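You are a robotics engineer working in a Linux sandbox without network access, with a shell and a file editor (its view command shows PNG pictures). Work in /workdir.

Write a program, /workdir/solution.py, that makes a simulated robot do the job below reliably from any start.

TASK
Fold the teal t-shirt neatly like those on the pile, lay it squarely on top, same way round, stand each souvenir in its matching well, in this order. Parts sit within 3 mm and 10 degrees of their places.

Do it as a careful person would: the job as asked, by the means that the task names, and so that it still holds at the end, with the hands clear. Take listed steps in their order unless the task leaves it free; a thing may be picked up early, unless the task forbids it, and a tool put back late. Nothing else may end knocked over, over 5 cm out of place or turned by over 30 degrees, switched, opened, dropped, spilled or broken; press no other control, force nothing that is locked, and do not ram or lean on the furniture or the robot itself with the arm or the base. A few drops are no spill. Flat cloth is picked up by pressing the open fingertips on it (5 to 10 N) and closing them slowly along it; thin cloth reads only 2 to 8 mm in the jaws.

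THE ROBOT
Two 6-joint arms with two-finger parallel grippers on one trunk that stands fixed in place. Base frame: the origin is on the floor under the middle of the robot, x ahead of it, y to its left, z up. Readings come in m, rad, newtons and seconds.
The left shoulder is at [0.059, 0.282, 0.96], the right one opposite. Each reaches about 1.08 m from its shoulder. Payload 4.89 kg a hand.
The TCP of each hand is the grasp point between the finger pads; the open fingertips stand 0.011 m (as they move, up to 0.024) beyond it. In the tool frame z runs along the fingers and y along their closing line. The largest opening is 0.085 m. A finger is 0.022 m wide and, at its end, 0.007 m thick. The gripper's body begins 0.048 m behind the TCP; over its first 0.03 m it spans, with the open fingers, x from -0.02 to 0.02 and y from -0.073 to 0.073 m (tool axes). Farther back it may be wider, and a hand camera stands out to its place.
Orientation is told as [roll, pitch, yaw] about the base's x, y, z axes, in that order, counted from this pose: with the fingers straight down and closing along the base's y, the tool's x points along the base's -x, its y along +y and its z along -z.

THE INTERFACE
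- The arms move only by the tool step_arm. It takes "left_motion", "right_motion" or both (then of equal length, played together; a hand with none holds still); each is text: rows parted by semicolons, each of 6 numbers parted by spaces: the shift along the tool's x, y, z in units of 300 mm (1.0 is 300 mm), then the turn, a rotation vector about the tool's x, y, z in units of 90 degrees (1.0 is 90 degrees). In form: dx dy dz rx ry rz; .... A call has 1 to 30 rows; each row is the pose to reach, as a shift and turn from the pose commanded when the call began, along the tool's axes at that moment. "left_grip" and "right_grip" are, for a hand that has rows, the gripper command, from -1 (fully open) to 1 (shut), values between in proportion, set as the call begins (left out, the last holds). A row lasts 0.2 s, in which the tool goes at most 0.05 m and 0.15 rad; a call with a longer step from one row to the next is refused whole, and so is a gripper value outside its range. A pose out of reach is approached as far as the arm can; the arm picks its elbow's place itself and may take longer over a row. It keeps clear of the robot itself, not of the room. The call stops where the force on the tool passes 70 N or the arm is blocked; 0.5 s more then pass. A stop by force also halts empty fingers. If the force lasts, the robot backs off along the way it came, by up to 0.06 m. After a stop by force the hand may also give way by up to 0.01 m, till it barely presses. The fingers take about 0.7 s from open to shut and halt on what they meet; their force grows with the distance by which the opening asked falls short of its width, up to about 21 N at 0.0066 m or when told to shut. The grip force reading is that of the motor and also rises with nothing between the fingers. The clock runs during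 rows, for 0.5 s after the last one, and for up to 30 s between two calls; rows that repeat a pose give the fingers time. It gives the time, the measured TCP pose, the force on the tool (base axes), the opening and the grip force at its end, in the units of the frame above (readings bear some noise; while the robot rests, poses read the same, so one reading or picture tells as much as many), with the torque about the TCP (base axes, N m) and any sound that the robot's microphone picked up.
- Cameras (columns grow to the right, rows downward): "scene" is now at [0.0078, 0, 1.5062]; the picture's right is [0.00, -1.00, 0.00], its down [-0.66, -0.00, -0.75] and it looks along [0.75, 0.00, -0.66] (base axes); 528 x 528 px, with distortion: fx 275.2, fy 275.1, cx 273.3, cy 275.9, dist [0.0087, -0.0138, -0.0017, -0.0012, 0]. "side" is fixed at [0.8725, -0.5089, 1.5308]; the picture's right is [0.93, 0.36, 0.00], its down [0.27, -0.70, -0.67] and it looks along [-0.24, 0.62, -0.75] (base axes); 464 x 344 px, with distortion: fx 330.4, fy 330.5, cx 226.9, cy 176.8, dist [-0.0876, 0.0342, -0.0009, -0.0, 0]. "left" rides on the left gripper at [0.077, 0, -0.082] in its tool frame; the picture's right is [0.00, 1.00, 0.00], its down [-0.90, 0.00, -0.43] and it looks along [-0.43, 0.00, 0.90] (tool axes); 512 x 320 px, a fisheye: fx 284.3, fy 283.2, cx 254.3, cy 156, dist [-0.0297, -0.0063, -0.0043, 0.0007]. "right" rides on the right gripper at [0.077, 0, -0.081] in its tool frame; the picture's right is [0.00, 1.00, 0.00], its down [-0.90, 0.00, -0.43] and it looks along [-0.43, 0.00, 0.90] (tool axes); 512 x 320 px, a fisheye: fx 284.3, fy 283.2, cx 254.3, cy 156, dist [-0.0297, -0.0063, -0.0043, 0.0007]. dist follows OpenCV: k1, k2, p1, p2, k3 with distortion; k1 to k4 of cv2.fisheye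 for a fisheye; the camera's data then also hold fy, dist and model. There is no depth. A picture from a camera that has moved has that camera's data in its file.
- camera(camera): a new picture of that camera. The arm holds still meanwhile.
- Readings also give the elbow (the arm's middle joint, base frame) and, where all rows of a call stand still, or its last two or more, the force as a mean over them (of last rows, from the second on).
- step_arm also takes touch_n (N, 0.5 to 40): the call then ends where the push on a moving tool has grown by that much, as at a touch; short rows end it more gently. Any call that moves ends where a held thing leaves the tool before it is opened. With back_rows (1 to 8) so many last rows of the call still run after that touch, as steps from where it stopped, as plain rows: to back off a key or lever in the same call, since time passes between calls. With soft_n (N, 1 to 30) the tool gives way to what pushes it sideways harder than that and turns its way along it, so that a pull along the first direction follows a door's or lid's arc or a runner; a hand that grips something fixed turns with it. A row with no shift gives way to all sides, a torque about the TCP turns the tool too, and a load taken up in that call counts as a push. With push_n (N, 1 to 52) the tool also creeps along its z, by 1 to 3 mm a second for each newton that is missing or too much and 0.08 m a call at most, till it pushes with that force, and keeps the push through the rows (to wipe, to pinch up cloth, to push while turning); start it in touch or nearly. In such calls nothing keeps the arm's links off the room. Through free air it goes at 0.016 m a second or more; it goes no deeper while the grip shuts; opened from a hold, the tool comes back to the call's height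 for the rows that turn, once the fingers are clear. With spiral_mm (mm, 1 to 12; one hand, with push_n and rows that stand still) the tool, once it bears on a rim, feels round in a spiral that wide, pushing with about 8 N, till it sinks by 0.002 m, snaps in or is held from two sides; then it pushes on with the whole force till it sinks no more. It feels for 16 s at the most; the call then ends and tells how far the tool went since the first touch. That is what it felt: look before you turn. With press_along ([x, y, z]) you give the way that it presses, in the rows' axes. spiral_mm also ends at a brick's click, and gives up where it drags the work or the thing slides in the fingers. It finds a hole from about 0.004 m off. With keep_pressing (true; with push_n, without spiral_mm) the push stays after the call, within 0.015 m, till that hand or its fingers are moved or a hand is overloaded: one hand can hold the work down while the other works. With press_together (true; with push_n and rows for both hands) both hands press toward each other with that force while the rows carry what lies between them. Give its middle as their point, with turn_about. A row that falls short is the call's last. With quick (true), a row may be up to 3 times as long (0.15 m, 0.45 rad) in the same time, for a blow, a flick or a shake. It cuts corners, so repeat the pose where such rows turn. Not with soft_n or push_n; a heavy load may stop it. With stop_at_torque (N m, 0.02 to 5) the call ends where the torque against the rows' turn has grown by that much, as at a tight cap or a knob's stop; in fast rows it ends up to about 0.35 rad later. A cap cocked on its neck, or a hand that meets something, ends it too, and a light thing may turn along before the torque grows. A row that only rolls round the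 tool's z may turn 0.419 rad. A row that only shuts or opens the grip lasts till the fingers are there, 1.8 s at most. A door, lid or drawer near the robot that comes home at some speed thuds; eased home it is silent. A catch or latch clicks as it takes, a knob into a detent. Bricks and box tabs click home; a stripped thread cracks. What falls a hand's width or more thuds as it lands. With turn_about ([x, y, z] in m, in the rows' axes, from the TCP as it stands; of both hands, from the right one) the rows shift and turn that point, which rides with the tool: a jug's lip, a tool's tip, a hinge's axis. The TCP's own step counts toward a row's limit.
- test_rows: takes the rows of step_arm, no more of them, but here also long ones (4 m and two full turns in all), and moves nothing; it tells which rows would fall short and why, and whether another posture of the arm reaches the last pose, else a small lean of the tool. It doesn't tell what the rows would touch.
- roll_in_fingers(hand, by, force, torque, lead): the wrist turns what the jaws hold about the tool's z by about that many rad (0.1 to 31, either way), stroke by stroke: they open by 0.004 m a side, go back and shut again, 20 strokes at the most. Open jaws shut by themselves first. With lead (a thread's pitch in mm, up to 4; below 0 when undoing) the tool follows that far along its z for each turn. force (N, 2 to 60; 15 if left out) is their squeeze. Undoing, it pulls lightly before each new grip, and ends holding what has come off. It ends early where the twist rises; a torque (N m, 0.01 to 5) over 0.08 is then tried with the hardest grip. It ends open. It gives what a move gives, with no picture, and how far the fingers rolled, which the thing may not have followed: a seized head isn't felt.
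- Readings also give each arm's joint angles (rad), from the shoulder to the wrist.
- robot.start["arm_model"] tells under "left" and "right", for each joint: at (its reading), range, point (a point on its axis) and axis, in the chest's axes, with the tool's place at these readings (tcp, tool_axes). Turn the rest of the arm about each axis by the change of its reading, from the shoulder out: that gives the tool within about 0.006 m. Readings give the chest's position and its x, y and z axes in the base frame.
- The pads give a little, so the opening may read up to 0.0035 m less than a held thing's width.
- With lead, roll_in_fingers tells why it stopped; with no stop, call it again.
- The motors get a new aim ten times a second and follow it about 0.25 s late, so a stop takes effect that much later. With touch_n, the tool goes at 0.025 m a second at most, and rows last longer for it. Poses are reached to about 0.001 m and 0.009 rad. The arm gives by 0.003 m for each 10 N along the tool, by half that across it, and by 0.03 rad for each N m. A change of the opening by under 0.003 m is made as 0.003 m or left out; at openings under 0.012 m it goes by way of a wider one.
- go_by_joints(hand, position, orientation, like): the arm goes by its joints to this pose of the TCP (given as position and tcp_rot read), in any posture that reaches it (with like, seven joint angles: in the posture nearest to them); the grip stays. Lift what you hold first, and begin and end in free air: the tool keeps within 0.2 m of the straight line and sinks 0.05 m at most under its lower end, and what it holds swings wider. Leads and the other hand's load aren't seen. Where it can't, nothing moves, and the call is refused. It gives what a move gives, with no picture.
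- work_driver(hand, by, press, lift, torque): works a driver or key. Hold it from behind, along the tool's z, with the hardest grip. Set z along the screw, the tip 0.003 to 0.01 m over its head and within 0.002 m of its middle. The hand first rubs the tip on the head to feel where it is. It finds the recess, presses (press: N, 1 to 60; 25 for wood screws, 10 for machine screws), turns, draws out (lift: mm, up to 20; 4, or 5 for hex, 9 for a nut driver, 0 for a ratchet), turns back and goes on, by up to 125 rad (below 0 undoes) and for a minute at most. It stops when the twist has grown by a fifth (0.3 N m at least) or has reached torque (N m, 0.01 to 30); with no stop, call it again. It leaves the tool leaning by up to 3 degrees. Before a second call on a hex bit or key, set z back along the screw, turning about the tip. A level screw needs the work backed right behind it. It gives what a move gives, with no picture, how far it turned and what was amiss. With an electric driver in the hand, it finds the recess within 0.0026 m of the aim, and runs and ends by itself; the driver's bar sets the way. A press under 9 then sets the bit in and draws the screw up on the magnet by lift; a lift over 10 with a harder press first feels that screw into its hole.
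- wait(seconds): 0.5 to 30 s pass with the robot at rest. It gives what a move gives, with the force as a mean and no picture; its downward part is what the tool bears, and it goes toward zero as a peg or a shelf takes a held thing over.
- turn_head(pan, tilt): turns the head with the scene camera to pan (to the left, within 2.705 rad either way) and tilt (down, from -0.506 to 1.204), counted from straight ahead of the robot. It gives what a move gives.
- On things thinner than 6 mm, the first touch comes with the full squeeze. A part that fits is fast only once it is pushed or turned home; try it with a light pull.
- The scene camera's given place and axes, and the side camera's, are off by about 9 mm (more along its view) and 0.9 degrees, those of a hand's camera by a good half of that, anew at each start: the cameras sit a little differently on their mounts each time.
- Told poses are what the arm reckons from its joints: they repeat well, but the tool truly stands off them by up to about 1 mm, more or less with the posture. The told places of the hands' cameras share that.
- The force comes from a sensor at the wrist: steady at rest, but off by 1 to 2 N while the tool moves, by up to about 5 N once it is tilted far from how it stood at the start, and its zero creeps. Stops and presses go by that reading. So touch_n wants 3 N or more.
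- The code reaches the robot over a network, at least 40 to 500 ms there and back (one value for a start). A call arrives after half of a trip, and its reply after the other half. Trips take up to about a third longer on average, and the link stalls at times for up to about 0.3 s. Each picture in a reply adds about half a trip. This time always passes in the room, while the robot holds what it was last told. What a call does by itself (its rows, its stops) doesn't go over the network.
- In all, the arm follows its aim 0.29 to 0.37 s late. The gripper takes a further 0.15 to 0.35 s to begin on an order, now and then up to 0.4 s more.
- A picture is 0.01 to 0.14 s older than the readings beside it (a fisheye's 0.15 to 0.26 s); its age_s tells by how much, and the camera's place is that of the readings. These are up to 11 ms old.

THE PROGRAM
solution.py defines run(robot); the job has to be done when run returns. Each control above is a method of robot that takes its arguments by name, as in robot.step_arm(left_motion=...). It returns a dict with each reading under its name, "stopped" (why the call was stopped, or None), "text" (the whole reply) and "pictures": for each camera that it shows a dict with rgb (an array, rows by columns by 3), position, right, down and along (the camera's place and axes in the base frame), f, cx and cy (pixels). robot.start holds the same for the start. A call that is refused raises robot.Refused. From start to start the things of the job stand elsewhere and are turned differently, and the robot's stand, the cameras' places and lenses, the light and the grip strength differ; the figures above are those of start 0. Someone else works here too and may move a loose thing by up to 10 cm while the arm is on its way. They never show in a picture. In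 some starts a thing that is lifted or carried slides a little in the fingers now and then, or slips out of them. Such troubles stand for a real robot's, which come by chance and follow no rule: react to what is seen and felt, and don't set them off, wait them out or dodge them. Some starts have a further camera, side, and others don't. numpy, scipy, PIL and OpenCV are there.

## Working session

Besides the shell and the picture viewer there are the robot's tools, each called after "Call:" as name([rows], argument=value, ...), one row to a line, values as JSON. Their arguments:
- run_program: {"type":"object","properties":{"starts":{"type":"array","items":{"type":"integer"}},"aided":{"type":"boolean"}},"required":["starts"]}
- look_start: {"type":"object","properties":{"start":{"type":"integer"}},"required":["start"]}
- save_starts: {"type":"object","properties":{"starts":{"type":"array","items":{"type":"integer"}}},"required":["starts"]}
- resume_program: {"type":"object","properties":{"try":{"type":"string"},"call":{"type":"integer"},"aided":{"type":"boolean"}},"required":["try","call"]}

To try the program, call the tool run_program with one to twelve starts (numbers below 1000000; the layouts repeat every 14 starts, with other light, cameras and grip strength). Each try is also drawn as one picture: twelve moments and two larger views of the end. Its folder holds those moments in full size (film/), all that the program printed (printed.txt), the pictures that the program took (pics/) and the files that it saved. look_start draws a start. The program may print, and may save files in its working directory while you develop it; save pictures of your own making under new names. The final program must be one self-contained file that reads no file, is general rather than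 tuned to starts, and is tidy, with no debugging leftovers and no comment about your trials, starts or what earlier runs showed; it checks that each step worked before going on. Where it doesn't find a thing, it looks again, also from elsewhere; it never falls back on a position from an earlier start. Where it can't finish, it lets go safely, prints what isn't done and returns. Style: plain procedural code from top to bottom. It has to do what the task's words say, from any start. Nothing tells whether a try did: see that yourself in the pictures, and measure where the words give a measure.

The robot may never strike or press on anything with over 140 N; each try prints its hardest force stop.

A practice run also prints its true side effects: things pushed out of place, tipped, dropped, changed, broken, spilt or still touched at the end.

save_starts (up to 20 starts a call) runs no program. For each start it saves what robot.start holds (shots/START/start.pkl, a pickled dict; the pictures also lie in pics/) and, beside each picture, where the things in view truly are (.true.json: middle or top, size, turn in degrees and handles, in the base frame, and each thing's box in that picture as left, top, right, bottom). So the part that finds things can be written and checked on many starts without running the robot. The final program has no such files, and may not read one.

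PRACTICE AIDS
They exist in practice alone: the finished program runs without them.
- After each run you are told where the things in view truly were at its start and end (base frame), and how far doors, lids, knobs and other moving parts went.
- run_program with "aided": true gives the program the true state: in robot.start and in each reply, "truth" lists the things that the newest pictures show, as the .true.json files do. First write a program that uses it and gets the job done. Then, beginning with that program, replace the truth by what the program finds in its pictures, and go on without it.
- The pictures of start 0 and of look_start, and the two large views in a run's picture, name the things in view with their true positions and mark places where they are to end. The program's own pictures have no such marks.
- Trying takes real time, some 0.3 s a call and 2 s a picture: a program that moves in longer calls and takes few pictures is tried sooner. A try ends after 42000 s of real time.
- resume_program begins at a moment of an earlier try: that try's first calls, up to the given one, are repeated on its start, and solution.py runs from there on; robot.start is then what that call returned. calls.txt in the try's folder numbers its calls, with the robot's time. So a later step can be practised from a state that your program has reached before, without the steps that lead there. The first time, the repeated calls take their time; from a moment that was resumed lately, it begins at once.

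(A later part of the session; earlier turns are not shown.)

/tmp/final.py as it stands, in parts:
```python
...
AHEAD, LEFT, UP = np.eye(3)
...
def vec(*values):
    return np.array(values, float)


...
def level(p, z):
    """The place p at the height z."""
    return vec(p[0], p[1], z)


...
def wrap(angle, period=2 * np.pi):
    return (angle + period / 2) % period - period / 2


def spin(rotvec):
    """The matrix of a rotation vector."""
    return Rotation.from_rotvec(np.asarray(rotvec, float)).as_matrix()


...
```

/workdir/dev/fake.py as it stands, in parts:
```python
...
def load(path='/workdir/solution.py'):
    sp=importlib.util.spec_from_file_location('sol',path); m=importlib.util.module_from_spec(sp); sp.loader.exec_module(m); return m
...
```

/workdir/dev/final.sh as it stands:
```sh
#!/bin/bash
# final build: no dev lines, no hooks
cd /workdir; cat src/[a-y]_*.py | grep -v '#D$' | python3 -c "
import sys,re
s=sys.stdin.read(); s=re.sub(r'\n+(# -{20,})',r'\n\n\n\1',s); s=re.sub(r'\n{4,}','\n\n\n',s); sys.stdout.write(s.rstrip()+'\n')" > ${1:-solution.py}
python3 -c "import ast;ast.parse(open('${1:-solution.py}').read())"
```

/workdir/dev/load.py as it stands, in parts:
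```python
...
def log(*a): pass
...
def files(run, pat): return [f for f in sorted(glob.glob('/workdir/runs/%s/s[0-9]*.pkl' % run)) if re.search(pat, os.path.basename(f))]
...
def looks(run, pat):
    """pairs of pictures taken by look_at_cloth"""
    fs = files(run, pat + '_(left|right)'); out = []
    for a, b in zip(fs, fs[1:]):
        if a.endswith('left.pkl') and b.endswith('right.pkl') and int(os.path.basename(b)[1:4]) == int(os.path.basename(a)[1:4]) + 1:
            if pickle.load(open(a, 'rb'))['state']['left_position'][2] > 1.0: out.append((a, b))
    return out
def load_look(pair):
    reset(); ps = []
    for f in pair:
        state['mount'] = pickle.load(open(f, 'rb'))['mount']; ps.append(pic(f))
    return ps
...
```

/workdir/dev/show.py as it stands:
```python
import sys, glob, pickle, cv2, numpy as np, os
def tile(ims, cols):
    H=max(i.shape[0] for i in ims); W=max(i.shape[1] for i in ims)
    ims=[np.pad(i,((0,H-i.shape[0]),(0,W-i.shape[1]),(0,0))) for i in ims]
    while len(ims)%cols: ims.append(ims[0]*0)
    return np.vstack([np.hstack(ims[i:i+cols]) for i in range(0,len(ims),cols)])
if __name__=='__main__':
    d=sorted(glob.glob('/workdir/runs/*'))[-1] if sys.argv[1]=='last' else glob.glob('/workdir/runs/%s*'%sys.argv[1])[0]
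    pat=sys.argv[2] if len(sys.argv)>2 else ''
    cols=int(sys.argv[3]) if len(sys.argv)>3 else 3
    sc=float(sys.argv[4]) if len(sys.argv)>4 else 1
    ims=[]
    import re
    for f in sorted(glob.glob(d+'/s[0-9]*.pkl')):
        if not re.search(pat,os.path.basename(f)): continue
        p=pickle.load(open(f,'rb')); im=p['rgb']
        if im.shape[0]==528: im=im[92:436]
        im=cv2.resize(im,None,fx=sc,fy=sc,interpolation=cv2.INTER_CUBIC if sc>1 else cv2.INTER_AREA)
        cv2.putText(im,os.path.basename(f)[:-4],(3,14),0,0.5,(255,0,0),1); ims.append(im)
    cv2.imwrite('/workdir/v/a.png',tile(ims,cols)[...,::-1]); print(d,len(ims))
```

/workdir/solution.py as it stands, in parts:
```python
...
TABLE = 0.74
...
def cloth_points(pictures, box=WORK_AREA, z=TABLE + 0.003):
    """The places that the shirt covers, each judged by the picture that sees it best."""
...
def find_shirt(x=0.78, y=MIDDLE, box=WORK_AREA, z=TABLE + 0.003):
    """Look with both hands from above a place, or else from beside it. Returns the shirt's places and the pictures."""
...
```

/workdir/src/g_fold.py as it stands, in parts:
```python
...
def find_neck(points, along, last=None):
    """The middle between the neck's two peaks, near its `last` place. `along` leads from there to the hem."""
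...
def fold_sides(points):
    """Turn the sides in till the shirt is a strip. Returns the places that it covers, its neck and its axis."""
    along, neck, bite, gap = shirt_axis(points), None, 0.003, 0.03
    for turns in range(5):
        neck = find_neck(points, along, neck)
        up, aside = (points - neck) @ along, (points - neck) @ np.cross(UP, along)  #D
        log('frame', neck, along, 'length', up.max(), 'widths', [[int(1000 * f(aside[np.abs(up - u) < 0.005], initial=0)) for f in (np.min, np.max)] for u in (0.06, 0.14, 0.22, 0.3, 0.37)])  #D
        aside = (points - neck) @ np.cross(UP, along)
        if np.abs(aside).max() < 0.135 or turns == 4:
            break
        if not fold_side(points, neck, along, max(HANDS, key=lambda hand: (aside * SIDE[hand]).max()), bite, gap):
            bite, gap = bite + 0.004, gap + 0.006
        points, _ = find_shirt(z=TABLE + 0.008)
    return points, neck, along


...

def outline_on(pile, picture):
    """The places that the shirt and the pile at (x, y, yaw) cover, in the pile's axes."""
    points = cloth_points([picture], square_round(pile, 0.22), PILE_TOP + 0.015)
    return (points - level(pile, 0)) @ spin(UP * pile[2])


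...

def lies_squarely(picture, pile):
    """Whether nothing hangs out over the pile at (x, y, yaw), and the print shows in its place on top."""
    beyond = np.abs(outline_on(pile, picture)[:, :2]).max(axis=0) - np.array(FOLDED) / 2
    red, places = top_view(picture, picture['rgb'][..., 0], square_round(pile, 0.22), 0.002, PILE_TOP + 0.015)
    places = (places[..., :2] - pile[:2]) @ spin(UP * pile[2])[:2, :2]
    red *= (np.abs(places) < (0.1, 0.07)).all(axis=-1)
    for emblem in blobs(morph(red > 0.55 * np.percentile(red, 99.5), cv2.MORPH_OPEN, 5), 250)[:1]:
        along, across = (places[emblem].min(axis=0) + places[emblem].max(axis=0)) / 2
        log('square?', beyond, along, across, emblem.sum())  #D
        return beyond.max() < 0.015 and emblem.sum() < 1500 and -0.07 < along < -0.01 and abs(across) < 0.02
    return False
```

View /workdir/v/a.png

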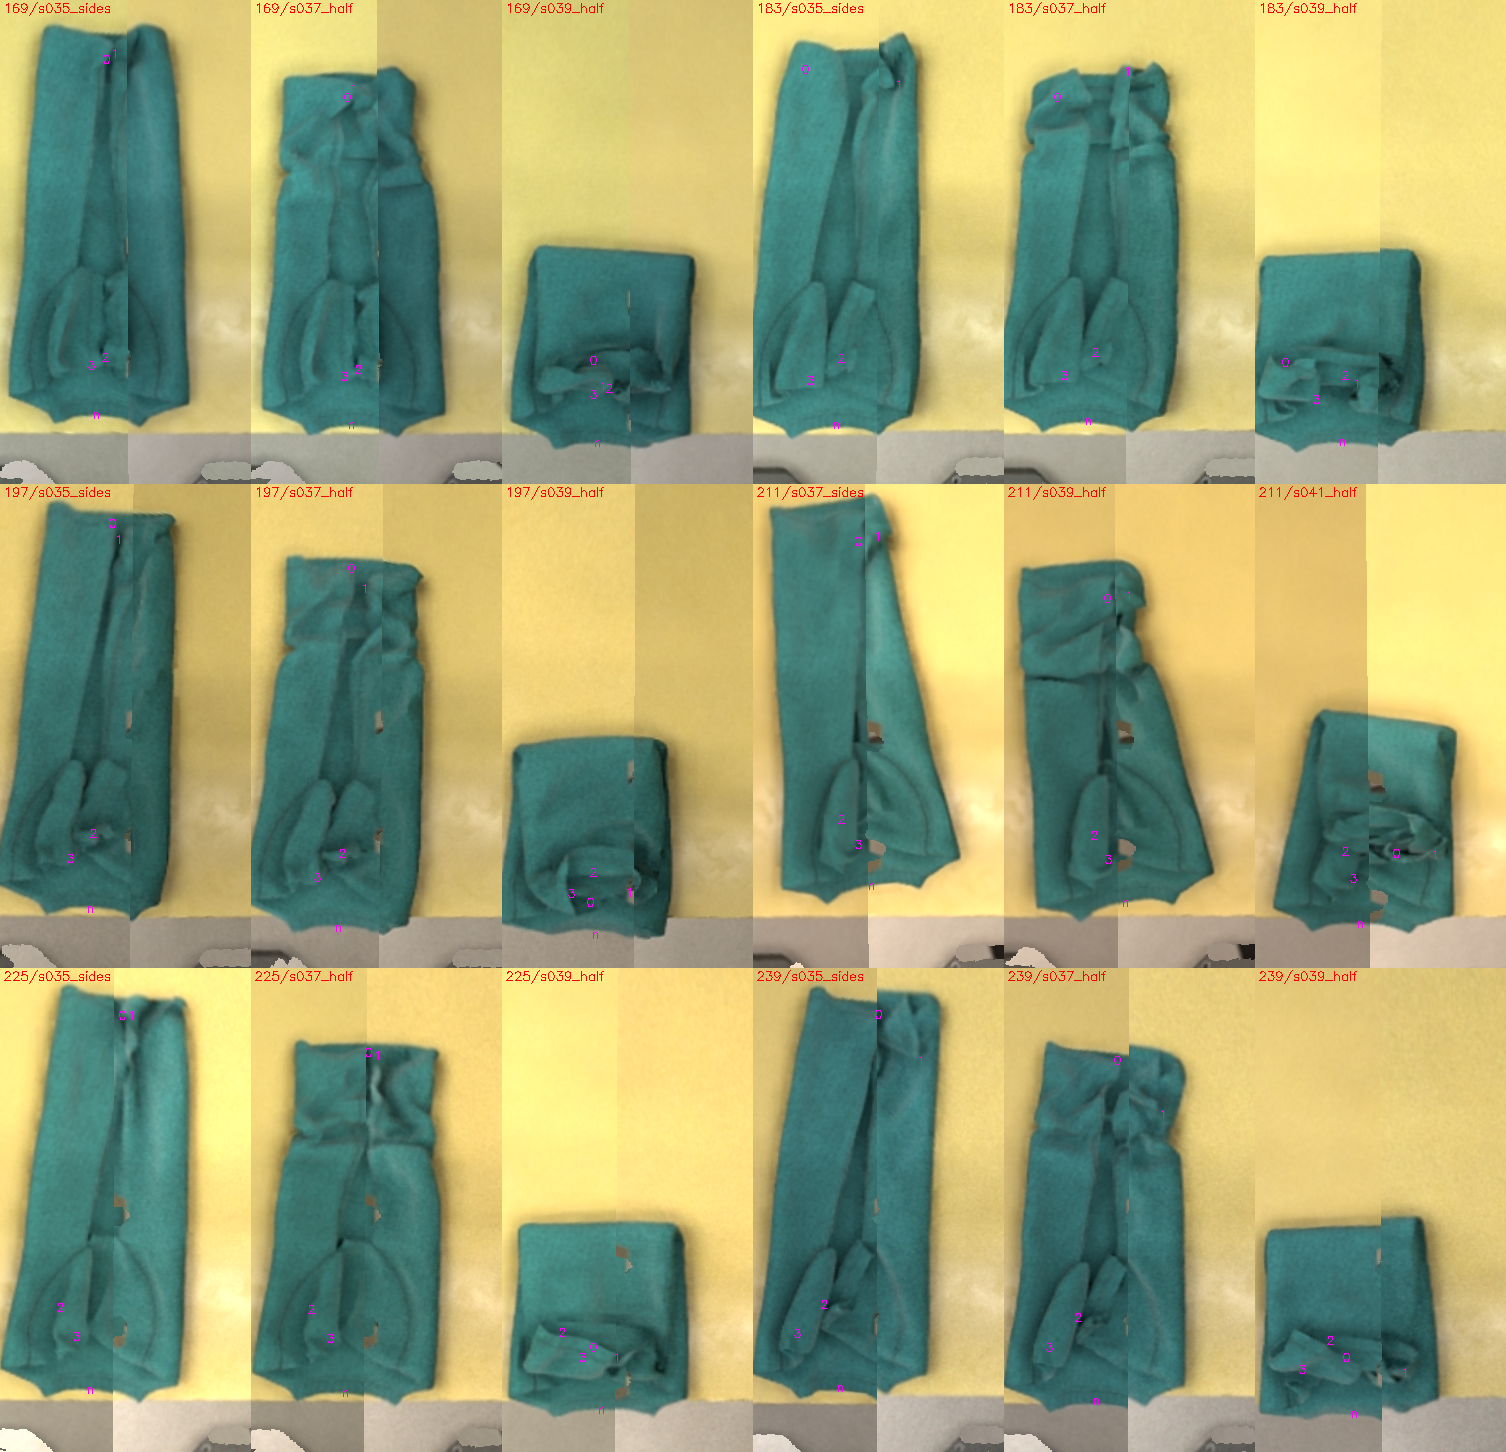

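```bash
cd /workdir && cat > /tmp/p.py <<'EOF'
exec(open('/workdir/dev/load.py').read())
for d in sorted(glob.glob('/workdir/runs/038_*')):
    run=os.path.basename(d)
    w=vec(*eval([l for l in open(d+'/log.txt') if '] pile [' in l][-1].split('pile ')[1]))
    fs=files(run,'fetch_right')[-1:]+files(run,'[0-9]_result_right')
    print(run,w)
    for f in fs:
        p=pickle.load(open(f,'rb')); out=[]
        for t in p['truth']:
            if 'folded' in t['name']: out.append((np.round(1000*(vec(*t['centre'])-level(w,0))@spin(UP*w[2]))[:2].tolist(),round(np.degrees(wrap(np.radians(t['yaw'])-w[2]+np.pi/2)),1)))
            elif 'shirt' in t['name'] and 'result' in f: out.append(('shirt',np.round(1000*(vec(*t['centre'])-level(w,0))@spin(UP*w[2]))[:2].tolist(),t.get('size'),t.get('top_z')))
        print('   ',os.path.basename(f)[5:11],out)
EOF
python3 /tmp/p.py; python3 - <<'EOF'
import json
t=json.load(open('/workdir/shots/155/pics/000_scene.true.json'))
print([x for x in (t if isinstance(t,list) else t.get('things',t)) if 'folded' in str(x)][:2])
EOF
```

```text
038_start159 [ 0.7495 -0.3046  0.3719]
    fetch_ [([2.0, 1.0], np.float64(0.7)), ([15.0, -1.0], np.float64(-2.3))]
    result [('shirt', [-7.0, -5.0], None, 0.826), ([2.0, 1.0], np.float64(0.7)), ([15.0, -1.0], np.float64(-2.3))]
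    result [('shirt', [-8.0, 0.0], None, 0.826), ([0.0, 8.0], np.float64(1.7)), ([15.0, 0.0], np.float64(-2.3))]
038_start160 [ 0.8095 -0.2805  0.6211]
    fetch_ [([2.0, -1.0], np.float64(0.4)), ([10.0, -10.0], np.float64(-2.6))]
    result [('shirt', [-5.0, -2.0], None, 0.82), ([2.0, -1.0], np.float64(0.4)), ([10.0, -10.0], np.float64(-2.6))]
038_start163 [ 0.7273 -0.2944  0.5933]
    fetch_ [([3.0, 3.0], np.float64(0.0)), ([13.0, -2.0], np.float64(-2.0))]
    result [('shirt', [-8.0, -5.0], None, 0.827), ([3.0, 3.0], np.float64(0.0)), ([13.0, -2.0], np.float64(-2.0))]
038_start167 [ 0.813  -0.2793  0.6053]
    fetch_ [([3.0, 4.0], np.float64(0.3)), ([10.0, -7.0], np.float64(-1.7))]
    result [('shirt', [0.0, -1.0], None, 0.816), ([3.0, 4.0], np.float64(0.3)), ([10.0, -7.0], np.float64(-1.7))]
    result [('shirt', [-0.0, -1.0], None, 0.818), ([3.0, 4.0], np.float64(0.3)), ([10.0, -7.0], np.float64(-1.7))]
038_start168 [ 0.8183 -0.2747  0.3677]
    fetch_ [([2.0, 1.0], np.float64(-0.1)), ([12.0, -1.0], np.float64(-2.1))]
    result [('shirt', [-4.0, -4.0], None, 0.818), ([2.0, 1.0], np.float64(-0.1)), ([12.0, -1.0], np.float64(-2.1))]
038_start169 [ 0.8104 -0.2573  0.3863]
    fetch_ [([3.0, -2.0], np.float64(0.9)), ([14.0, -3.0], np.float64(-2.1))]
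    result [('shirt', [-13.0, -1.0], None, 0.821), ([3.0, -2.0], np.float64(0.9)), ([14.0, -3.0], np.float64(-2.1))]
038_start177 [ 0.7277 -0.2923  0.5953]
    fetch_ [([0.0, 4.0], np.float64(-0.1)), ([10.0, -2.0], np.float64(-2.1))]
    result [('shirt', [-6.0, -5.0], None, 0.823), ([0.0, 4.0], np.float64(-0.1)), ([10.0, -2.0], np.float64(-2.1))]
038_start183 [ 0.8308 -0.229   0.3017]
    fetch_ [([2.0, 3.0], np.float64(-0.3)), ([16.0, 6.0], np.float64(-3.3))]
    result [('shirt', [-4.0, 6.0], None, 0.818), ([2.0, 3.0], np.float64(-0.3)), ([16.0, 6.0], np.float64(-3.3))]
    result [('shirt', [-6.0, -1.0], None, 0.818), ([-1.0, -3.0], np.float64(-1.3)), ([14.0, 4.0], np.float64(-3.3))]
038_start197 [ 0.8279 -0.2247  0.2956]
    fetch_ [([1.0, -1.0], np.float64(0.1)), ([14.0, 2.0], np.float64(-2.9))]
    result [('shirt', [-7.0, -0.0], None, 0.818), ([1.0, -1.0], np.float64(0.1)), ([14.0, 2.0], np.float64(-2.9))]
038_start211 [ 0.8105 -0.2646  0.3176]
    fetch_ [([5.0, 0.0], np.float64(0.8)), ([16.0, -6.0], np.float64(-1.2))]
    result [('shirt', [-14.0, 1.0], None, 0.823), ([5.0, 0.0], np.float64(0.8)), ([16.0, -6.0], np.float64(-1.2))]
038_start225 [ 0.8107 -0.2465  0.2934]
    fetch_ [([6.0, 1.0], np.float64(0.2)), ([19.0, 4.0], np.float64(-2.8))]
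    result [('shirt', [-6.0, 4.0], None, 0.817), ([6.0, 1.0], np.float64(0.2)), ([19.0, 4.0], np.float64(-2.8))]
038_start239 [ 0.8351 -0.2367  0.1798]
    fetch_ [([7.0, 5.0], np.float64(0.7)), ([21.0, 8.0], np.float64(-2.3))]
    result [('shirt', [-13.0, 6.0], None, 0.819), ([7.0, 5.0], np.float64(0.7)), ([21.0, 8.0], np.float64(-2.3))]
[]
```

```bash
cd /workdir && python3 - <<'EOF'
s=open('src/g_fold.py').read(); o=open('old/src036/g_fold.py').read()
s=s[:s.index("def outline_on(")]+o[o.index("def lies_squarely("):]
a="""        points, _ = find_shirt(z=TABLE + 0.008)
    way ="""
assert s.count(a)==1
s=s.replace(a,"""        points, _ = find_shirt(z=TABLE + 0.008)
        neck = find_neck(points, along, neck)
    way =""")
open('src/g_fold.py','w').write(s)
EOF
cp old/src036/h_job.py src/h_job.py; bash dev/final.sh; diff solution.py old/final036.py; cat > /tmp/n.py <<'EOF'
exec(open('/workdir/dev/load.py').read())
for n in (159,169,177,183,197,211,225,239):
    run='038_start%d'%n
    l=[x for x in open('/workdir/runs/'+run+'/log.txt') if '] half' in x][0].split('half ')[1]
    neck,along=[vec(*eval(x+']')) for x in l.split(']')[:2]]
    p0=cloth_points(load_look(looks(run,'sides')[-1]),z=TABLE+0.008); ls=load_look(looks(run,'half')[0]); p1=cloth_points(ls,z=TABLE+0.008)
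    n1=find_neck(p1,along,neck); left=np.cross(UP,along)
    T=lambda ps:vec(*[t for p in ps for t in p['truth'] if 'neck' in t][0]['neck'])
    true=T(ls)-T(load_look(looks(run,'sides')[-1]))
    nl=float([x for x in open('/workdir/runs/'+run+'/log.txt') if '] neat' in x][0].split()[3])
    print(n,'seen slide %.3f %.3f'%((n1-neck)@along,(n1-neck)@left),'true %.3f %.3f'%(true@along,true@left),'length was %.3f would be %.3f'%(nl,nl+(n1-neck)@along/2))
EOF
python3 /tmp/n.py; python3 dev/t68.py '026_*,030_*,032_*,035_*,036_*' | tail -3
```

```text
1648,1650c1648,1659
< def carry_hem(spots, poses, shift, height):
<     """Swing the hands, which have pinched the strip at these spots and poses, by `shift`, and let go at a height."""
<     ways = {hand: swing(level(spot, TABLE + 0.008), level(spot + shift, TABLE + height), 0.14)
---
> def fold_half(points, neck, along):
>     """Bring the strip's hem over to the collar."""
>     left = np.cross(UP, along)
>     up, aside = (points - neck) @ along, (points - neck) @ left
>     height = min(np.percentile(up, 99.5) - 0.028, (1.015 - neck[0]) / along[0])
>     row = aside[np.abs(up - height) < 0.01]
>     spots = {hand: neck + along * height + left * SIDE[hand] * ((row * SIDE[hand]).max() - 0.02) for hand in HANDS}
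>     yaws = {hand: -SIDE[hand] * np.interp(spot[0], (0.97, 1.015), (1.25, 0.9)) for hand, spot in spots.items()}
>     poses = {hand: pinch_pose(hand, spot, heading(yaws[hand]), 0.042, 0.4) for hand, spot in spots.items()}
>     pinch_at(poses, 0.042)
>     shift = -along * 2 * (height - FOLD_LINE) - left * (row.max() + row.min()) / 2
>     ways = {hand: swing(level(spot, TABLE + 0.008), level(spot + shift, TABLE + 0.03), 0.14)
1654,1674d1662
< 
< 
< def fold_half(points, neck, along):
<     """Bring the strip's hem over to the collar. A hem that lies too far off is first drawn nearer and pinched anew."""
<     left, length = np.cross(UP, along), np.percentile((points - neck) @ along, 99.5)
<     for drawn_nearer in (False, True):
<         up, aside = (points - neck) @ along, (points - neck) @ left
<         hem = np.percentile(up, 99.5)
<         height = min(hem - 0.028, (1.015 - neck[0]) / along[0])
<         row = aside[np.abs(up - height) < 0.01]
<         spots = {hand: neck + along * height + left * side * ((row * side).max() - 0.02) for hand, side in SIDE.items()}
<         yaws = {hand: -SIDE[hand] * np.interp(spot[0], (0.97, 1.015), (1.25, 0.9)) for hand, spot in spots.items()}
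<         poses = {hand: pinch_pose(hand, spot, heading(yaws[hand]), 0.042, 0.4) for hand, spot in spots.items()}
<         pinch_at(poses, 0.042)
<         if drawn_nearer or hem - height < 0.062:
<             break
<         carry_hem(spots, poses, -along * (hem - height - 0.028), 0.014)
<         points, _ = find_shirt(z=TABLE + 0.008)
<         neck = find_neck(points, along, neck)
<     way = 2 * (height - FOLD_LINE) + length - hem
<     carry_hem(spots, poses, -along * way - left * (row.max() + row.min()) / 2, 0.03)
159 seen slide 0.008 -0.004 true 0.008 -0.002 length was 0.221 would be 0.226
169 seen slide -0.013 -0.006 true -0.012 -0.006 length was 0.235 would be 0.228
177 seen slide 0.009 0.006 true 0.009 0.003 length was 0.234 would be 0.239
183 seen slide 0.006 -0.012 true 0.005 -0.000 length was 0.231 would be 0.234
197 seen slide -0.023 -0.002 true -0.023 0.001 length was 0.236 would be 0.225
211 seen slide -0.019 -0.006 true -0.020 -0.005 length was 0.257 would be 0.248
225 seen slide -0.004 -0.000 true -0.003 -0.005 length was 0.225 would be 0.223
239 seen slide -0.016 -0.008 true -0.015 -0.009 length was 0.233 would be 0.225
mid [ 0.2459 -0.0011] 0.19537928113684935 0.004446288084299596 0.005595846976224852 2.6100574098918897e-05 0.005488002462501151
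neck [ 0.2488 -0.0015] 0.1784467750984688
width 0.20939147158700896 0.00838078127136517 0.221332274697771 0.012424164208153744 0.6376163074432516
```

```bash
cd /workdir && awk 'length>120' solution.py | wc -l; grep -c -E "DEV|log\(|tag\(|PAT_TO" solution.py; python3 dev/replay.py solution.py 036_start146 /tmp/x.txt 2>&1 | tail -2; python3 dev/replay.py solution.py 032_start82 /tmp/x.txt 2>&1 | tail -2; cp solution.py old/final039.py; rm -rf old/src039; cp -r src old/src039
```

```text
0
2
done ['house', 'cube', 'vase', 'pawn', 'tower']
done ['house', 'cube', 'vase', 'pawn', 'tower']
```

```bash
cd /workdir && grep -n -E "DEV|log\(|tag\(|PAT_TO" solution.py; wc -l solution.py; python3 -m pyflakes solution.py 2>&1 | head
```

```text
258:    logs = np.log(cv2.GaussianBlur(picture['rgb'].astype(np.float32), (0, 0), 0.8) + 6)
602:        middle, *lip = sample(np.log(picture['rgb'][..., 0] + 6.0), project(picture, rings)).reshape(3, -1).mean(axis=1)
1855 solution.py
python3.13: No module named pyflakes
```

Call:
run_program(starts=[244,245,246,247,248,249,250,251,252,253,254,255])

```text
start 244: the program ran to its end; ended at 520 s after 277 calls; force stops 0; side effects: none; picture: runs/039_start244/film.png
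truly, at the start (base frame, m): teal t-shirt middle [0.754, -0.257, 0.766], its own corners (two of the hem, then the upper outer ends) [[0.713, -0.301, 0.746], [0.719, -0.247, 0.742], [0.777, -0.284, 0.741], [0.695, -0.124, 0.747]], the middle of its top edge [0.776, -0.206, 0.742], 20% lying open; souvenir stand middle [0.897, 0.117, 0.747], turned 65.0 degrees; white souvenir pawn middle [0.736, 0.244, 0.762], turned -51.0 degrees; yellow souvenir cube middle [0.808, 0.228, 0.752], turned 91.0 degrees; red souvenir house middle [0.641, 0.013, 0.758], turned -78.0 degrees; purple souvenir tower middle [0.657, 0.287, 0.767], turned -132.0 degrees; orange souvenir vase middle [0.642, 0.14, 0.763], turned 129.0 degrees; folded teal t-shirt middle [0.84, -0.519, 0.771], turned -115.0 degrees; folded teal t-shirt middle [0.846, -0.525, 0.75], turned -118.0 degrees
truly, at the end (base frame, m): teal t-shirt middle [0.824, -0.528, 0.796], its own corners (two of the hem, then the upper outer ends) [[0.957, -0.551, 0.784], [0.892, -0.647, 0.783], [0.886, -0.559, 0.79], [0.85, -0.573, 0.81]], the middle of its top edge [0.926, -0.585, 0.797], 27% lying open; souvenir stand middle [0.89, 0.112, 0.747], turned 64.0 degrees; white souvenir pawn middle [0.84, 0.112, 0.77], turned -51.0 degrees; yellow souvenir cube middle [0.861, 0.152, 0.76], turned 64.0 degrees; red souvenir house middle [0.89, 0.111, 0.766], turned -116.0 degrees; purple souvenir tower middle [0.921, 0.072, 0.775], turned -115.0 degrees; orange souvenir vase middle [0.941, 0.113, 0.771], turned 159.0 degrees; folded teal t-shirt middle [0.836, -0.528, 0.771], turned -119.0 degrees; folded teal t-shirt middle [0.841, -0.532, 0.75], turned -121.0 degrees

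start 245: the program ran to its end; ended at 527 s after 279 calls; force stops 0; side effects: none; picture: runs/039_start245/film.png
truly, at the start (base frame, m): teal t-shirt middle [0.835, -0.301, 0.766], its own corners (two of the hem, then the upper outer ends) [[0.785, -0.334, 0.746], [0.802, -0.283, 0.742], [0.851, -0.332, 0.741], [0.805, -0.158, 0.747]], the middle of its top edge [0.867, -0.255, 0.742], 20% lying open; souvenir stand middle [0.894, 0.064, 0.747], turned 99.0 degrees; white souvenir pawn middle [0.864, -0.193, 0.762], turned -167.0 degrees; yellow souvenir cube middle [0.727, 0.041, 0.752], turned 64.0 degrees; red souvenir house middle [0.684, 0.149, 0.758], turned -83.0 degrees; purple souvenir tower middle [0.738, 0.204, 0.767], turned 44.0 degrees; orange souvenir vase middle [0.753, -0.107, 0.763], turned -84.0 degrees
truly, at the end (base frame, m): teal t-shirt middle [0.74, -0.735, 0.797], its own corners (two of the hem, then the upper outer ends) [[0.851, -0.682, 0.793], [0.859, -0.765, 0.787], [0.783, -0.717, 0.802], [0.803, -0.714, 0.809]], the middle of its top edge [0.862, -0.742, 0.793], 27% lying open; souvenir stand middle [0.895, 0.065, 0.747], turned 98.0 degrees; white souvenir pawn middle [0.854, 0.037, 0.77], turned -164.0 degrees; yellow souvenir cube middle [0.847, 0.082, 0.76], turned 98.0 degrees; red souvenir house middle [0.895, 0.065, 0.766], turned -81.0 degrees; purple souvenir tower middle [0.942, 0.049, 0.775], turned 99.0 degrees; orange souvenir vase middle [0.936, 0.094, 0.771], turned -39.0 degrees

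start 246: the program ran to its end; ended at 480 s after 271 calls; force stops 0; side effects: none; picture: runs/039_start246/film.png
truly, at the start (base frame, m): teal t-shirt middle [0.85, -0.216, 0.766], its own corners (two of the hem, then the upper outer ends) [[0.805, -0.255, 0.746], [0.815, -0.202, 0.742], [0.87, -0.245, 0.741], [0.803, -0.078, 0.747]], the middle of its top edge [0.876, -0.167, 0.742], 20% lying open; souvenir stand middle [0.823, 0.086, 0.747], turned -4.0 degrees; white souvenir pawn middle [0.82, 0.266, 0.762], turned 59.0 degrees; yellow souvenir cube middle [0.883, 0.304, 0.752], turned 54.0 degrees; red souvenir house middle [0.711, 0.308, 0.758], turned -83.0 degrees; purple souvenir tower middle [0.64, 0.168, 0.767], turned 102.0 degrees; orange souvenir vase middle [0.636, 0.23, 0.763], turned 82.0 degrees
truly, at the end (base frame, m): teal t-shirt middle [0.739, -0.539, 0.799], its own corners (two of the hem, then the upper outer ends) [[0.839, -0.487, 0.79], [0.828, -0.533, 0.8], [0.807, -0.527, 0.807], [0.801, -0.525, 0.796]], the middle of its top edge [0.85, -0.528, 0.784], 25% lying open; souvenir stand middle [0.819, 0.088, 0.747], turned -5.0 degrees; white souvenir pawn middle [0.802, 0.134, 0.77], turned 49.0 degrees; yellow souvenir cube middle [0.848, 0.13, 0.76], turned 84.0 degrees; red souvenir house middle [0.819, 0.088, 0.766], turned -5.0 degrees; purple souvenir tower middle [0.794, 0.045, 0.775], turned 84.0 degrees; orange souvenir vase middle [0.84, 0.041, 0.771], turned 69.0 degrees; folded teal t-shirt middle [0.748, -0.535, 0.771], turned -78.0 degrees; folded teal t-shirt middle [0.764, -0.53, 0.75], turned -82.0 degrees

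start 247: the program ran to its end; ended at 463 s after 271 calls; force stops 0; side effects: none; picture: runs/039_start247/film.png
truly, at the start (base frame, m): teal t-shirt middle [0.826, -0.127, 0.766], its own corners (two of the hem, then the upper outer ends) [[0.766, -0.125, 0.746], [0.81, -0.094, 0.742], [0.821, -0.162, 0.741], [0.886, 0.006, 0.747]], the middle of its top edge [0.879, -0.109, 0.742], 20% lying open; souvenir stand middle [0.845, 0.183, 0.747], turned -108.0 degrees; white souvenir pawn middle [0.733, 0.337, 0.762], turned -16.0 degrees; yellow souvenir cube middle [0.638, 0.005, 0.752], turned -35.0 degrees; red souvenir house middle [0.721, 0.276, 0.758], turned -120.0 degrees; purple souvenir tower middle [0.63, 0.242, 0.767], turned 35.0 degrees; orange souvenir vase middle [0.826, 0.339, 0.763], turned -170.0 degrees; folded teal t-shirt middle [0.854, -0.488, 0.771], turned -58.0 degrees
truly, at the end (base frame, m): teal t-shirt middle [0.848, -0.49, 0.796], its own corners (two of the hem, then the upper outer ends) [[0.922, -0.396, 0.788], [0.944, -0.474, 0.794], [0.899, -0.443, 0.797], [0.897, -0.449, 0.789]], the middle of its top edge [0.954, -0.432, 0.791], 27% lying open; souvenir stand middle [0.841, 0.185, 0.747], turned -108.0 degrees; white souvenir pawn middle [0.89, 0.193, 0.77], turned -15.0 degrees; yellow souvenir cube middle [0.876, 0.15, 0.76], turned -17.0 degrees; red souvenir house middle [0.84, 0.185, 0.766], turned -107.0 degrees; purple souvenir tower middle [0.804, 0.22, 0.775], turned 72.0 degrees; orange souvenir vase middle [0.79, 0.177, 0.771], turned -167.0 degrees; folded teal t-shirt middle [0.859, -0.485, 0.771], turned -60.0 degrees; folded teal t-shirt middle [0.87, -0.485, 0.75], turned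 -62.0 degrees

start 248: the program ran to its end; ended at 573 s after 276 calls; force stops 0; side effects: none; picture: runs/039_start248/film.png
truly, at the start (base frame, m): teal t-shirt middle [0.825, -0.372, 0.766], its own corners (two of the hem, then the upper outer ends) [[0.767, -0.389, 0.746], [0.799, -0.345, 0.742], [0.83, -0.407, 0.741], [0.841, -0.227, 0.747]], the middle of its top edge [0.869, -0.339, 0.742], 20% lying open; souvenir stand middle [0.869, 0.124, 0.747], turned 100.0 degrees; white souvenir pawn middle [0.857, -0.002, 0.762], turned -74.0 degrees; yellow souvenir cube middle [0.611, -0.056, 0.752], turned 96.0 degrees; red souvenir house middle [0.747, 0.219, 0.758], turned 76.0 degrees; purple souvenir tower middle [0.666, 0.046, 0.767], turned 58.0 degrees; orange souvenir vase middle [0.637, 0.136, 0.763], turned 144.0 degrees
truly, at the end (base frame, m): teal t-shirt middle [0.863, -0.625, 0.796], its own corners (two of the hem, then the upper outer ends) [[0.979, -0.576, 0.786], [0.967, -0.668, 0.788], [0.891, -0.6, 0.795], [0.925, -0.627, 0.799]], the middle of its top edge [0.978, -0.601, 0.796], 26% lying open; souvenir stand middle [0.87, 0.124, 0.747], turned 100.0 degrees; white souvenir pawn middle [0.83, 0.094, 0.77], turned -71.0 degrees; yellow souvenir cube middle [0.821, 0.14, 0.76], turned 100.0 degrees; red souvenir house middle [0.869, 0.124, 0.766], turned 100.0 degrees; purple souvenir tower middle [0.918, 0.11, 0.775], turned 99.0 degrees; orange souvenir vase middle [0.911, 0.156, 0.771], turned 147.0 degrees

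start 249: the program ran to its end; ended at 588 s after 355 calls; force stops 0; side effects: none; picture: runs/039_start249/film.png
truly, at the start (base frame, m): teal t-shirt middle [0.748, -0.418, 0.766], its own corners (two of the hem, then the upper outer ends) [[0.689, -0.425, 0.746], [0.727, -0.387, 0.742], [0.749, -0.453, 0.741], [0.787, -0.277, 0.747]], the middle of its top edge [0.798, -0.392, 0.742], 21% lying open; souvenir stand middle [0.858, -0.077, 0.747], turned 115.0 degrees; white souvenir pawn middle [0.664, 0.009, 0.762], turned -45.0 degrees; yellow souvenir cube middle [1.024, 0.005, 0.752], turned -155.0 degrees; red souvenir house middle [0.732, -0.113, 0.758], turned -95.0 degrees; purple souvenir tower middle [0.612, -0.113, 0.767], turned -46.0 degrees; orange souvenir vase middle [0.806, 0.099, 0.763], turned 23.0 degrees; folded teal t-shirt middle [0.812, -0.707, 0.771], turned -77.0 degrees; folded teal t-shirt middle [0.826, -0.705, 0.75], turned -80.0 degrees
truly, at the end (base frame, m): teal t-shirt middle [0.793, -0.716, 0.796], its own corners (two of the hem, then the upper outer ends) [[0.896, -0.66, 0.797], [0.888, -0.733, 0.802], [0.853, -0.686, 0.815], [0.859, -0.706, 0.795]], the middle of its top edge [0.907, -0.723, 0.796], 25% lying open; souvenir stand middle [0.849, -0.076, 0.747], turned 115.0 degrees; white souvenir pawn middle [0.818, -0.114, 0.77], turned -21.0 degrees; yellow souvenir cube middle [0.798, -0.074, 0.76], turned -155.0 degrees; red souvenir house middle [0.849, -0.076, 0.766], turned 115.0 degrees; purple souvenir tower middle [0.899, -0.076, 0.775], turned 115.0 degrees; orange souvenir vase middle [0.879, -0.035, 0.771], turned 39.0 degrees

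start 250: the program ran to its end; ended at 472 s after 274 calls; force stops 0; side effects: none; picture: runs/039_start250/film.png
truly, at the start (base frame, m): teal t-shirt middle [0.767, -0.253, 0.766], its own corners (two of the hem, then the upper outer ends) [[0.714, -0.283, 0.746], [0.735, -0.233, 0.742], [0.78, -0.285, 0.741], [0.748, -0.108, 0.747]], the middle of its top edge [0.802, -0.21, 0.742], 20% lying open; souvenir stand middle [0.92, 0.2, 0.747], turned -39.0 degrees; white souvenir pawn middle [0.876, 0.046, 0.762], turned -68.0 degrees; yellow souvenir cube middle [0.681, 0.136, 0.752], turned -98.0 degrees; red souvenir house middle [0.647, 0.21, 0.758], turned -144.0 degrees; purple souvenir tower middle [0.702, 0.182, 0.767], turned -83.0 degrees; orange souvenir vase middle [0.755, 0.185, 0.763], turned 159.0 degrees
truly, at the end (base frame, m): teal t-shirt middle [0.763, -0.632, 0.796], its own corners (two of the hem, then the upper outer ends) [[0.852, -0.568, 0.789], [0.879, -0.68, 0.785], [0.824, -0.63, 0.787], [0.825, -0.613, 0.797]], the middle of its top edge [0.885, -0.627, 0.783], 28% lying open; souvenir stand middle [0.918, 0.199, 0.747], turned -38.0 degrees; white souvenir pawn middle [0.929, 0.248, 0.77], turned -72.0 degrees; yellow souvenir cube middle [0.965, 0.22, 0.76], turned -38.0 degrees; red souvenir house middle [0.919, 0.199, 0.766], turned 142.0 degrees; purple souvenir tower middle [0.873, 0.177, 0.775], turned -38.0 degrees; orange souvenir vase middle [0.909, 0.149, 0.771], turned 152.0 degrees; folded teal t-shirt middle [0.773, -0.631, 0.771], turned -79.0 degrees; folded teal t-shirt middle [0.788, -0.626, 0.75], turned -83.0 degrees

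start 251: the program ran to its end; ended at 510 s after 296 calls; force stops 0; side effects: none; picture: runs/039_start251/film.png
truly, at the start (base frame, m): teal t-shirt middle [0.72, -0.195, 0.766], its own corners (two of the hem, then the upper outer ends) [[0.668, -0.224, 0.746], [0.689, -0.175, 0.742], [0.734, -0.228, 0.741], [0.703, -0.05, 0.747]], the middle of its top edge [0.756, -0.153, 0.742], 20% lying open; souvenir stand middle [0.918, 0.205, 0.747], turned 13.0 degrees; white souvenir pawn middle [0.794, 0.245, 0.762], turned 153.0 degrees; yellow souvenir cube middle [0.721, 0.106, 0.752], turned 10.0 degrees; red souvenir house middle [0.714, 0.003, 0.758], turned -34.0 degrees; purple souvenir tower middle [0.788, 0.05, 0.767], turned -107.0 degrees; orange souvenir vase middle [0.707, 0.22, 0.763], turned 45.0 degrees
truly, at the end (base frame, m): teal t-shirt middle [0.844, -0.602, 0.795], its own corners (two of the hem, then the upper outer ends) [[0.963, -0.645, 0.792], [0.937, -0.71, 0.792], [0.896, -0.555, 0.804], [0.886, -0.64, 0.792]], the middle of its top edge [0.936, -0.669, 0.803], 26% lying open; souvenir stand middle [0.916, 0.204, 0.747], turned 13.0 degrees; white souvenir pawn middle [0.884, 0.244, 0.77], turned 142.0 degrees; yellow souvenir cube middle [0.929, 0.253, 0.76], turned 13.0 degrees; red souvenir house middle [0.916, 0.204, 0.766], turned 13.0 degrees; purple souvenir tower middle [0.904, 0.155, 0.775], turned 13.0 degrees; orange souvenir vase middle [0.949, 0.166, 0.771], turned 47.0 degrees; folded teal t-shirt middle [0.86, -0.606, 0.771], turned -118.0 degrees

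start 252: the program ran to its end; ended at 488 s after 271 calls; force stops 0; side effects: none; picture: runs/039_start252/film.png
truly, at the start (base frame, m): teal t-shirt middle [0.744, -0.255, 0.766], its own corners (two of the hem, then the upper outer ends) [[0.692, -0.284, 0.746], [0.713, -0.235, 0.742], [0.758, -0.288, 0.741], [0.727, -0.11, 0.747]], the middle of its top edge [0.78, -0.213, 0.742], 20% lying open; souvenir stand middle [0.896, 0.136, 0.747], turned -163.0 degrees; white souvenir pawn middle [0.691, 0.142, 0.762], turned -91.0 degrees; yellow souvenir cube middle [0.836, 0.264, 0.752], turned 6.0 degrees; red souvenir house middle [0.809, 0.013, 0.758], turned -1.0 degrees; purple souvenir tower middle [0.677, 0.294, 0.767], turned 101.0 degrees; orange souvenir vase middle [0.708, -0.007, 0.763], turned 61.0 degrees
truly, at the end (base frame, m): teal t-shirt middle [0.877, -0.498, 0.797], its own corners (two of the hem, then the upper outer ends) [[0.99, -0.526, 0.786], [0.956, -0.557, 0.796], [0.918, -0.542, 0.799], [0.93, -0.55, 0.803]], the middle of its top edge [0.98, -0.565, 0.783], 26% lying open; souvenir stand middle [0.892, 0.133, 0.747], turned -163.0 degrees; white souvenir pawn middle [0.926, 0.097, 0.77], turned -73.0 degrees; yellow souvenir cube middle [0.883, 0.083, 0.76], turned 17.0 degrees; red souvenir house middle [0.892, 0.134, 0.766], turned 17.0 degrees; purple souvenir tower middle [0.9, 0.182, 0.775], turned 106.0 degrees; orange souvenir vase middle [0.857, 0.17, 0.771], turned 79.0 degrees; folded teal t-shirt middle [0.892, -0.505, 0.771], turned -122.0 degrees

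start 253: the program ran to its end; ended at 588 s after 323 calls; force stops 0; side effects: none; picture: runs/039_start253/film.png
truly, at the start (base frame, m): teal t-shirt middle [0.861, -0.228, 0.766], its own corners (two of the hem, then the upper outer ends) [[0.818, -0.27, 0.746], [0.825, -0.217, 0.742], [0.882, -0.255, 0.741], [0.804, -0.094, 0.747]], the middle of its top edge [0.883, -0.177, 0.742], 20% lying open; souvenir stand middle [0.885, 0.235, 0.747], turned -54.0 degrees; white souvenir pawn middle [0.821, 0.095, 0.762], turned 174.0 degrees; yellow souvenir cube middle [0.729, 0.234, 0.752], turned 75.0 degrees; red souvenir house middle [1.028, -0.001, 0.758], turned 112.0 degrees; purple souvenir tower middle [0.764, -0.145, 0.767], turned 67.0 degrees; orange souvenir vase middle [0.749, -0.033, 0.763], turned 11.0 degrees
truly, at the end (base frame, m): teal t-shirt middle [0.818, -0.609, 0.796], its own corners (two of the hem, then the upper outer ends) [[0.915, -0.619, 0.788], [0.884, -0.701, 0.787], [0.883, -0.578, 0.816], [0.891, -0.618, 0.801]], the middle of its top edge [0.935, -0.649, 0.783], 26% lying open; souvenir stand middle [0.88, 0.236, 0.747], turned -53.0 degrees; white souvenir pawn middle [0.902, 0.281, 0.77], turned 159.0 degrees; yellow souvenir cube middle [0.931, 0.245, 0.76], turned 37.0 degrees; red souvenir house middle [0.881, 0.236, 0.766], turned 127.0 degrees; purple souvenir tower middle [0.831, 0.226, 0.775], turned 127.0 degrees; orange souvenir vase middle [0.858, 0.191, 0.771], turned 31.0 degrees; folded teal t-shirt middle [0.827, -0.61, 0.771], turned -107.0 degrees; folded teal t-shirt middle [0.833, -0.621, 0.75], turned -108.0 degrees

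start 254: the program ran to its end; ended at 525 s after 274 calls; force stops 0; side effects: none; picture: runs/039_start254/film.png
truly, at the start (base frame, m): teal t-shirt middle [0.873, -0.325, 0.766], its own corners (two of the hem, then the upper outer ends) [[0.825, -0.36, 0.746], [0.84, -0.308, 0.742], [0.891, -0.355, 0.741], [0.838, -0.183, 0.747]], the middle of its top edge [0.904, -0.278, 0.742], 20% lying open; souvenir stand middle [0.934, 0.164, 0.747], turned -143.0 degrees; white souvenir pawn middle [0.77, -0.024, 0.762], turned -117.0 degrees; yellow souvenir cube middle [0.857, -0.127, 0.752], turned 142.0 degrees; red souvenir house middle [0.676, 0.246, 0.758], turned -102.0 degrees; purple souvenir tower middle [0.791, 0.022, 0.767], turned -4.0 degrees; orange souvenir vase middle [0.773, 0.111, 0.763], turned -160.0 degrees
truly, at the end (base frame, m): teal t-shirt middle [0.843, -0.624, 0.796], its own corners (two of the hem, then the upper outer ends) [[0.951, -0.553, 0.792], [0.969, -0.614, 0.79], [0.855, -0.573, 0.809], [0.903, -0.613, 0.791]], the middle of its top edge [0.95, -0.585, 0.802], 25% lying open; souvenir stand middle [0.934, 0.159, 0.747], turned -143.0 degrees; white souvenir pawn middle [0.98, 0.137, 0.77], turned -74.0 degrees; yellow souvenir cube middle [0.943, 0.109, 0.76], turned 127.0 degrees; red souvenir house middle [0.935, 0.16, 0.766], turned -143.0 degrees; purple souvenir tower middle [0.924, 0.208, 0.775], turned 38.0 degrees; orange souvenir vase middle [0.887, 0.181, 0.771], turned -147.0 degrees; folded teal t-shirt middle [0.849, -0.618, 0.771], turned -66.0 degrees

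start 255: the program ran to its end; ended at 514 s after 288 calls; force stops 0; side effects: none; picture: runs/039_start255/film.png
truly, at the start (base frame, m): teal t-shirt middle [0.753, -0.377, 0.766], its own corners (two of the hem, then the upper outer ends) [[0.693, -0.38, 0.746], [0.734, -0.345, 0.742], [0.75, -0.412, 0.741], [0.801, -0.239, 0.747]], the middle of its top edge [0.804, -0.355, 0.742], 20% lying open; souvenir stand middle [0.933, 0.16, 0.747], turned -130.0 degrees; white souvenir pawn middle [0.686, 0.164, 0.762], turned -30.0 degrees; yellow souvenir cube middle [0.819, -0.02, 0.752], turned 137.0 degrees; red souvenir house middle [0.707, 0.067, 0.758], turned -5.0 degrees; purple souvenir tower middle [0.745, 0.243, 0.767], turned 96.0 degrees; orange souvenir vase middle [0.723, -0.155, 0.763], turned -95.0 degrees
truly, at the end (base frame, m): teal t-shirt middle [0.774, -0.618, 0.795], its own corners (two of the hem, then the upper outer ends) [[0.882, -0.578, 0.788], [0.887, -0.637, 0.792], [0.839, -0.596, 0.808], [0.835, -0.633, 0.795]], the middle of its top edge [0.888, -0.595, 0.793], 26% lying open; souvenir stand middle [0.927, 0.164, 0.747], turned -129.0 degrees; white souvenir pawn middle [0.977, 0.153, 0.77], turned 10.0 degrees; yellow souvenir cube middle [0.947, 0.117, 0.76], turned 141.0 degrees; red souvenir house middle [0.927, 0.163, 0.766], turned 51.0 degrees; purple souvenir tower middle [0.906, 0.21, 0.775], turned 50.0 degrees; orange souvenir vase middle [0.878, 0.174, 0.771], turned -98.0 degrees; folded teal t-shirt middle [0.781, -0.614, 0.771], turned -83.0 degrees; folded teal t-shirt middle [0.794, -0.613, 0.75], turned -86.0 degrees
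```

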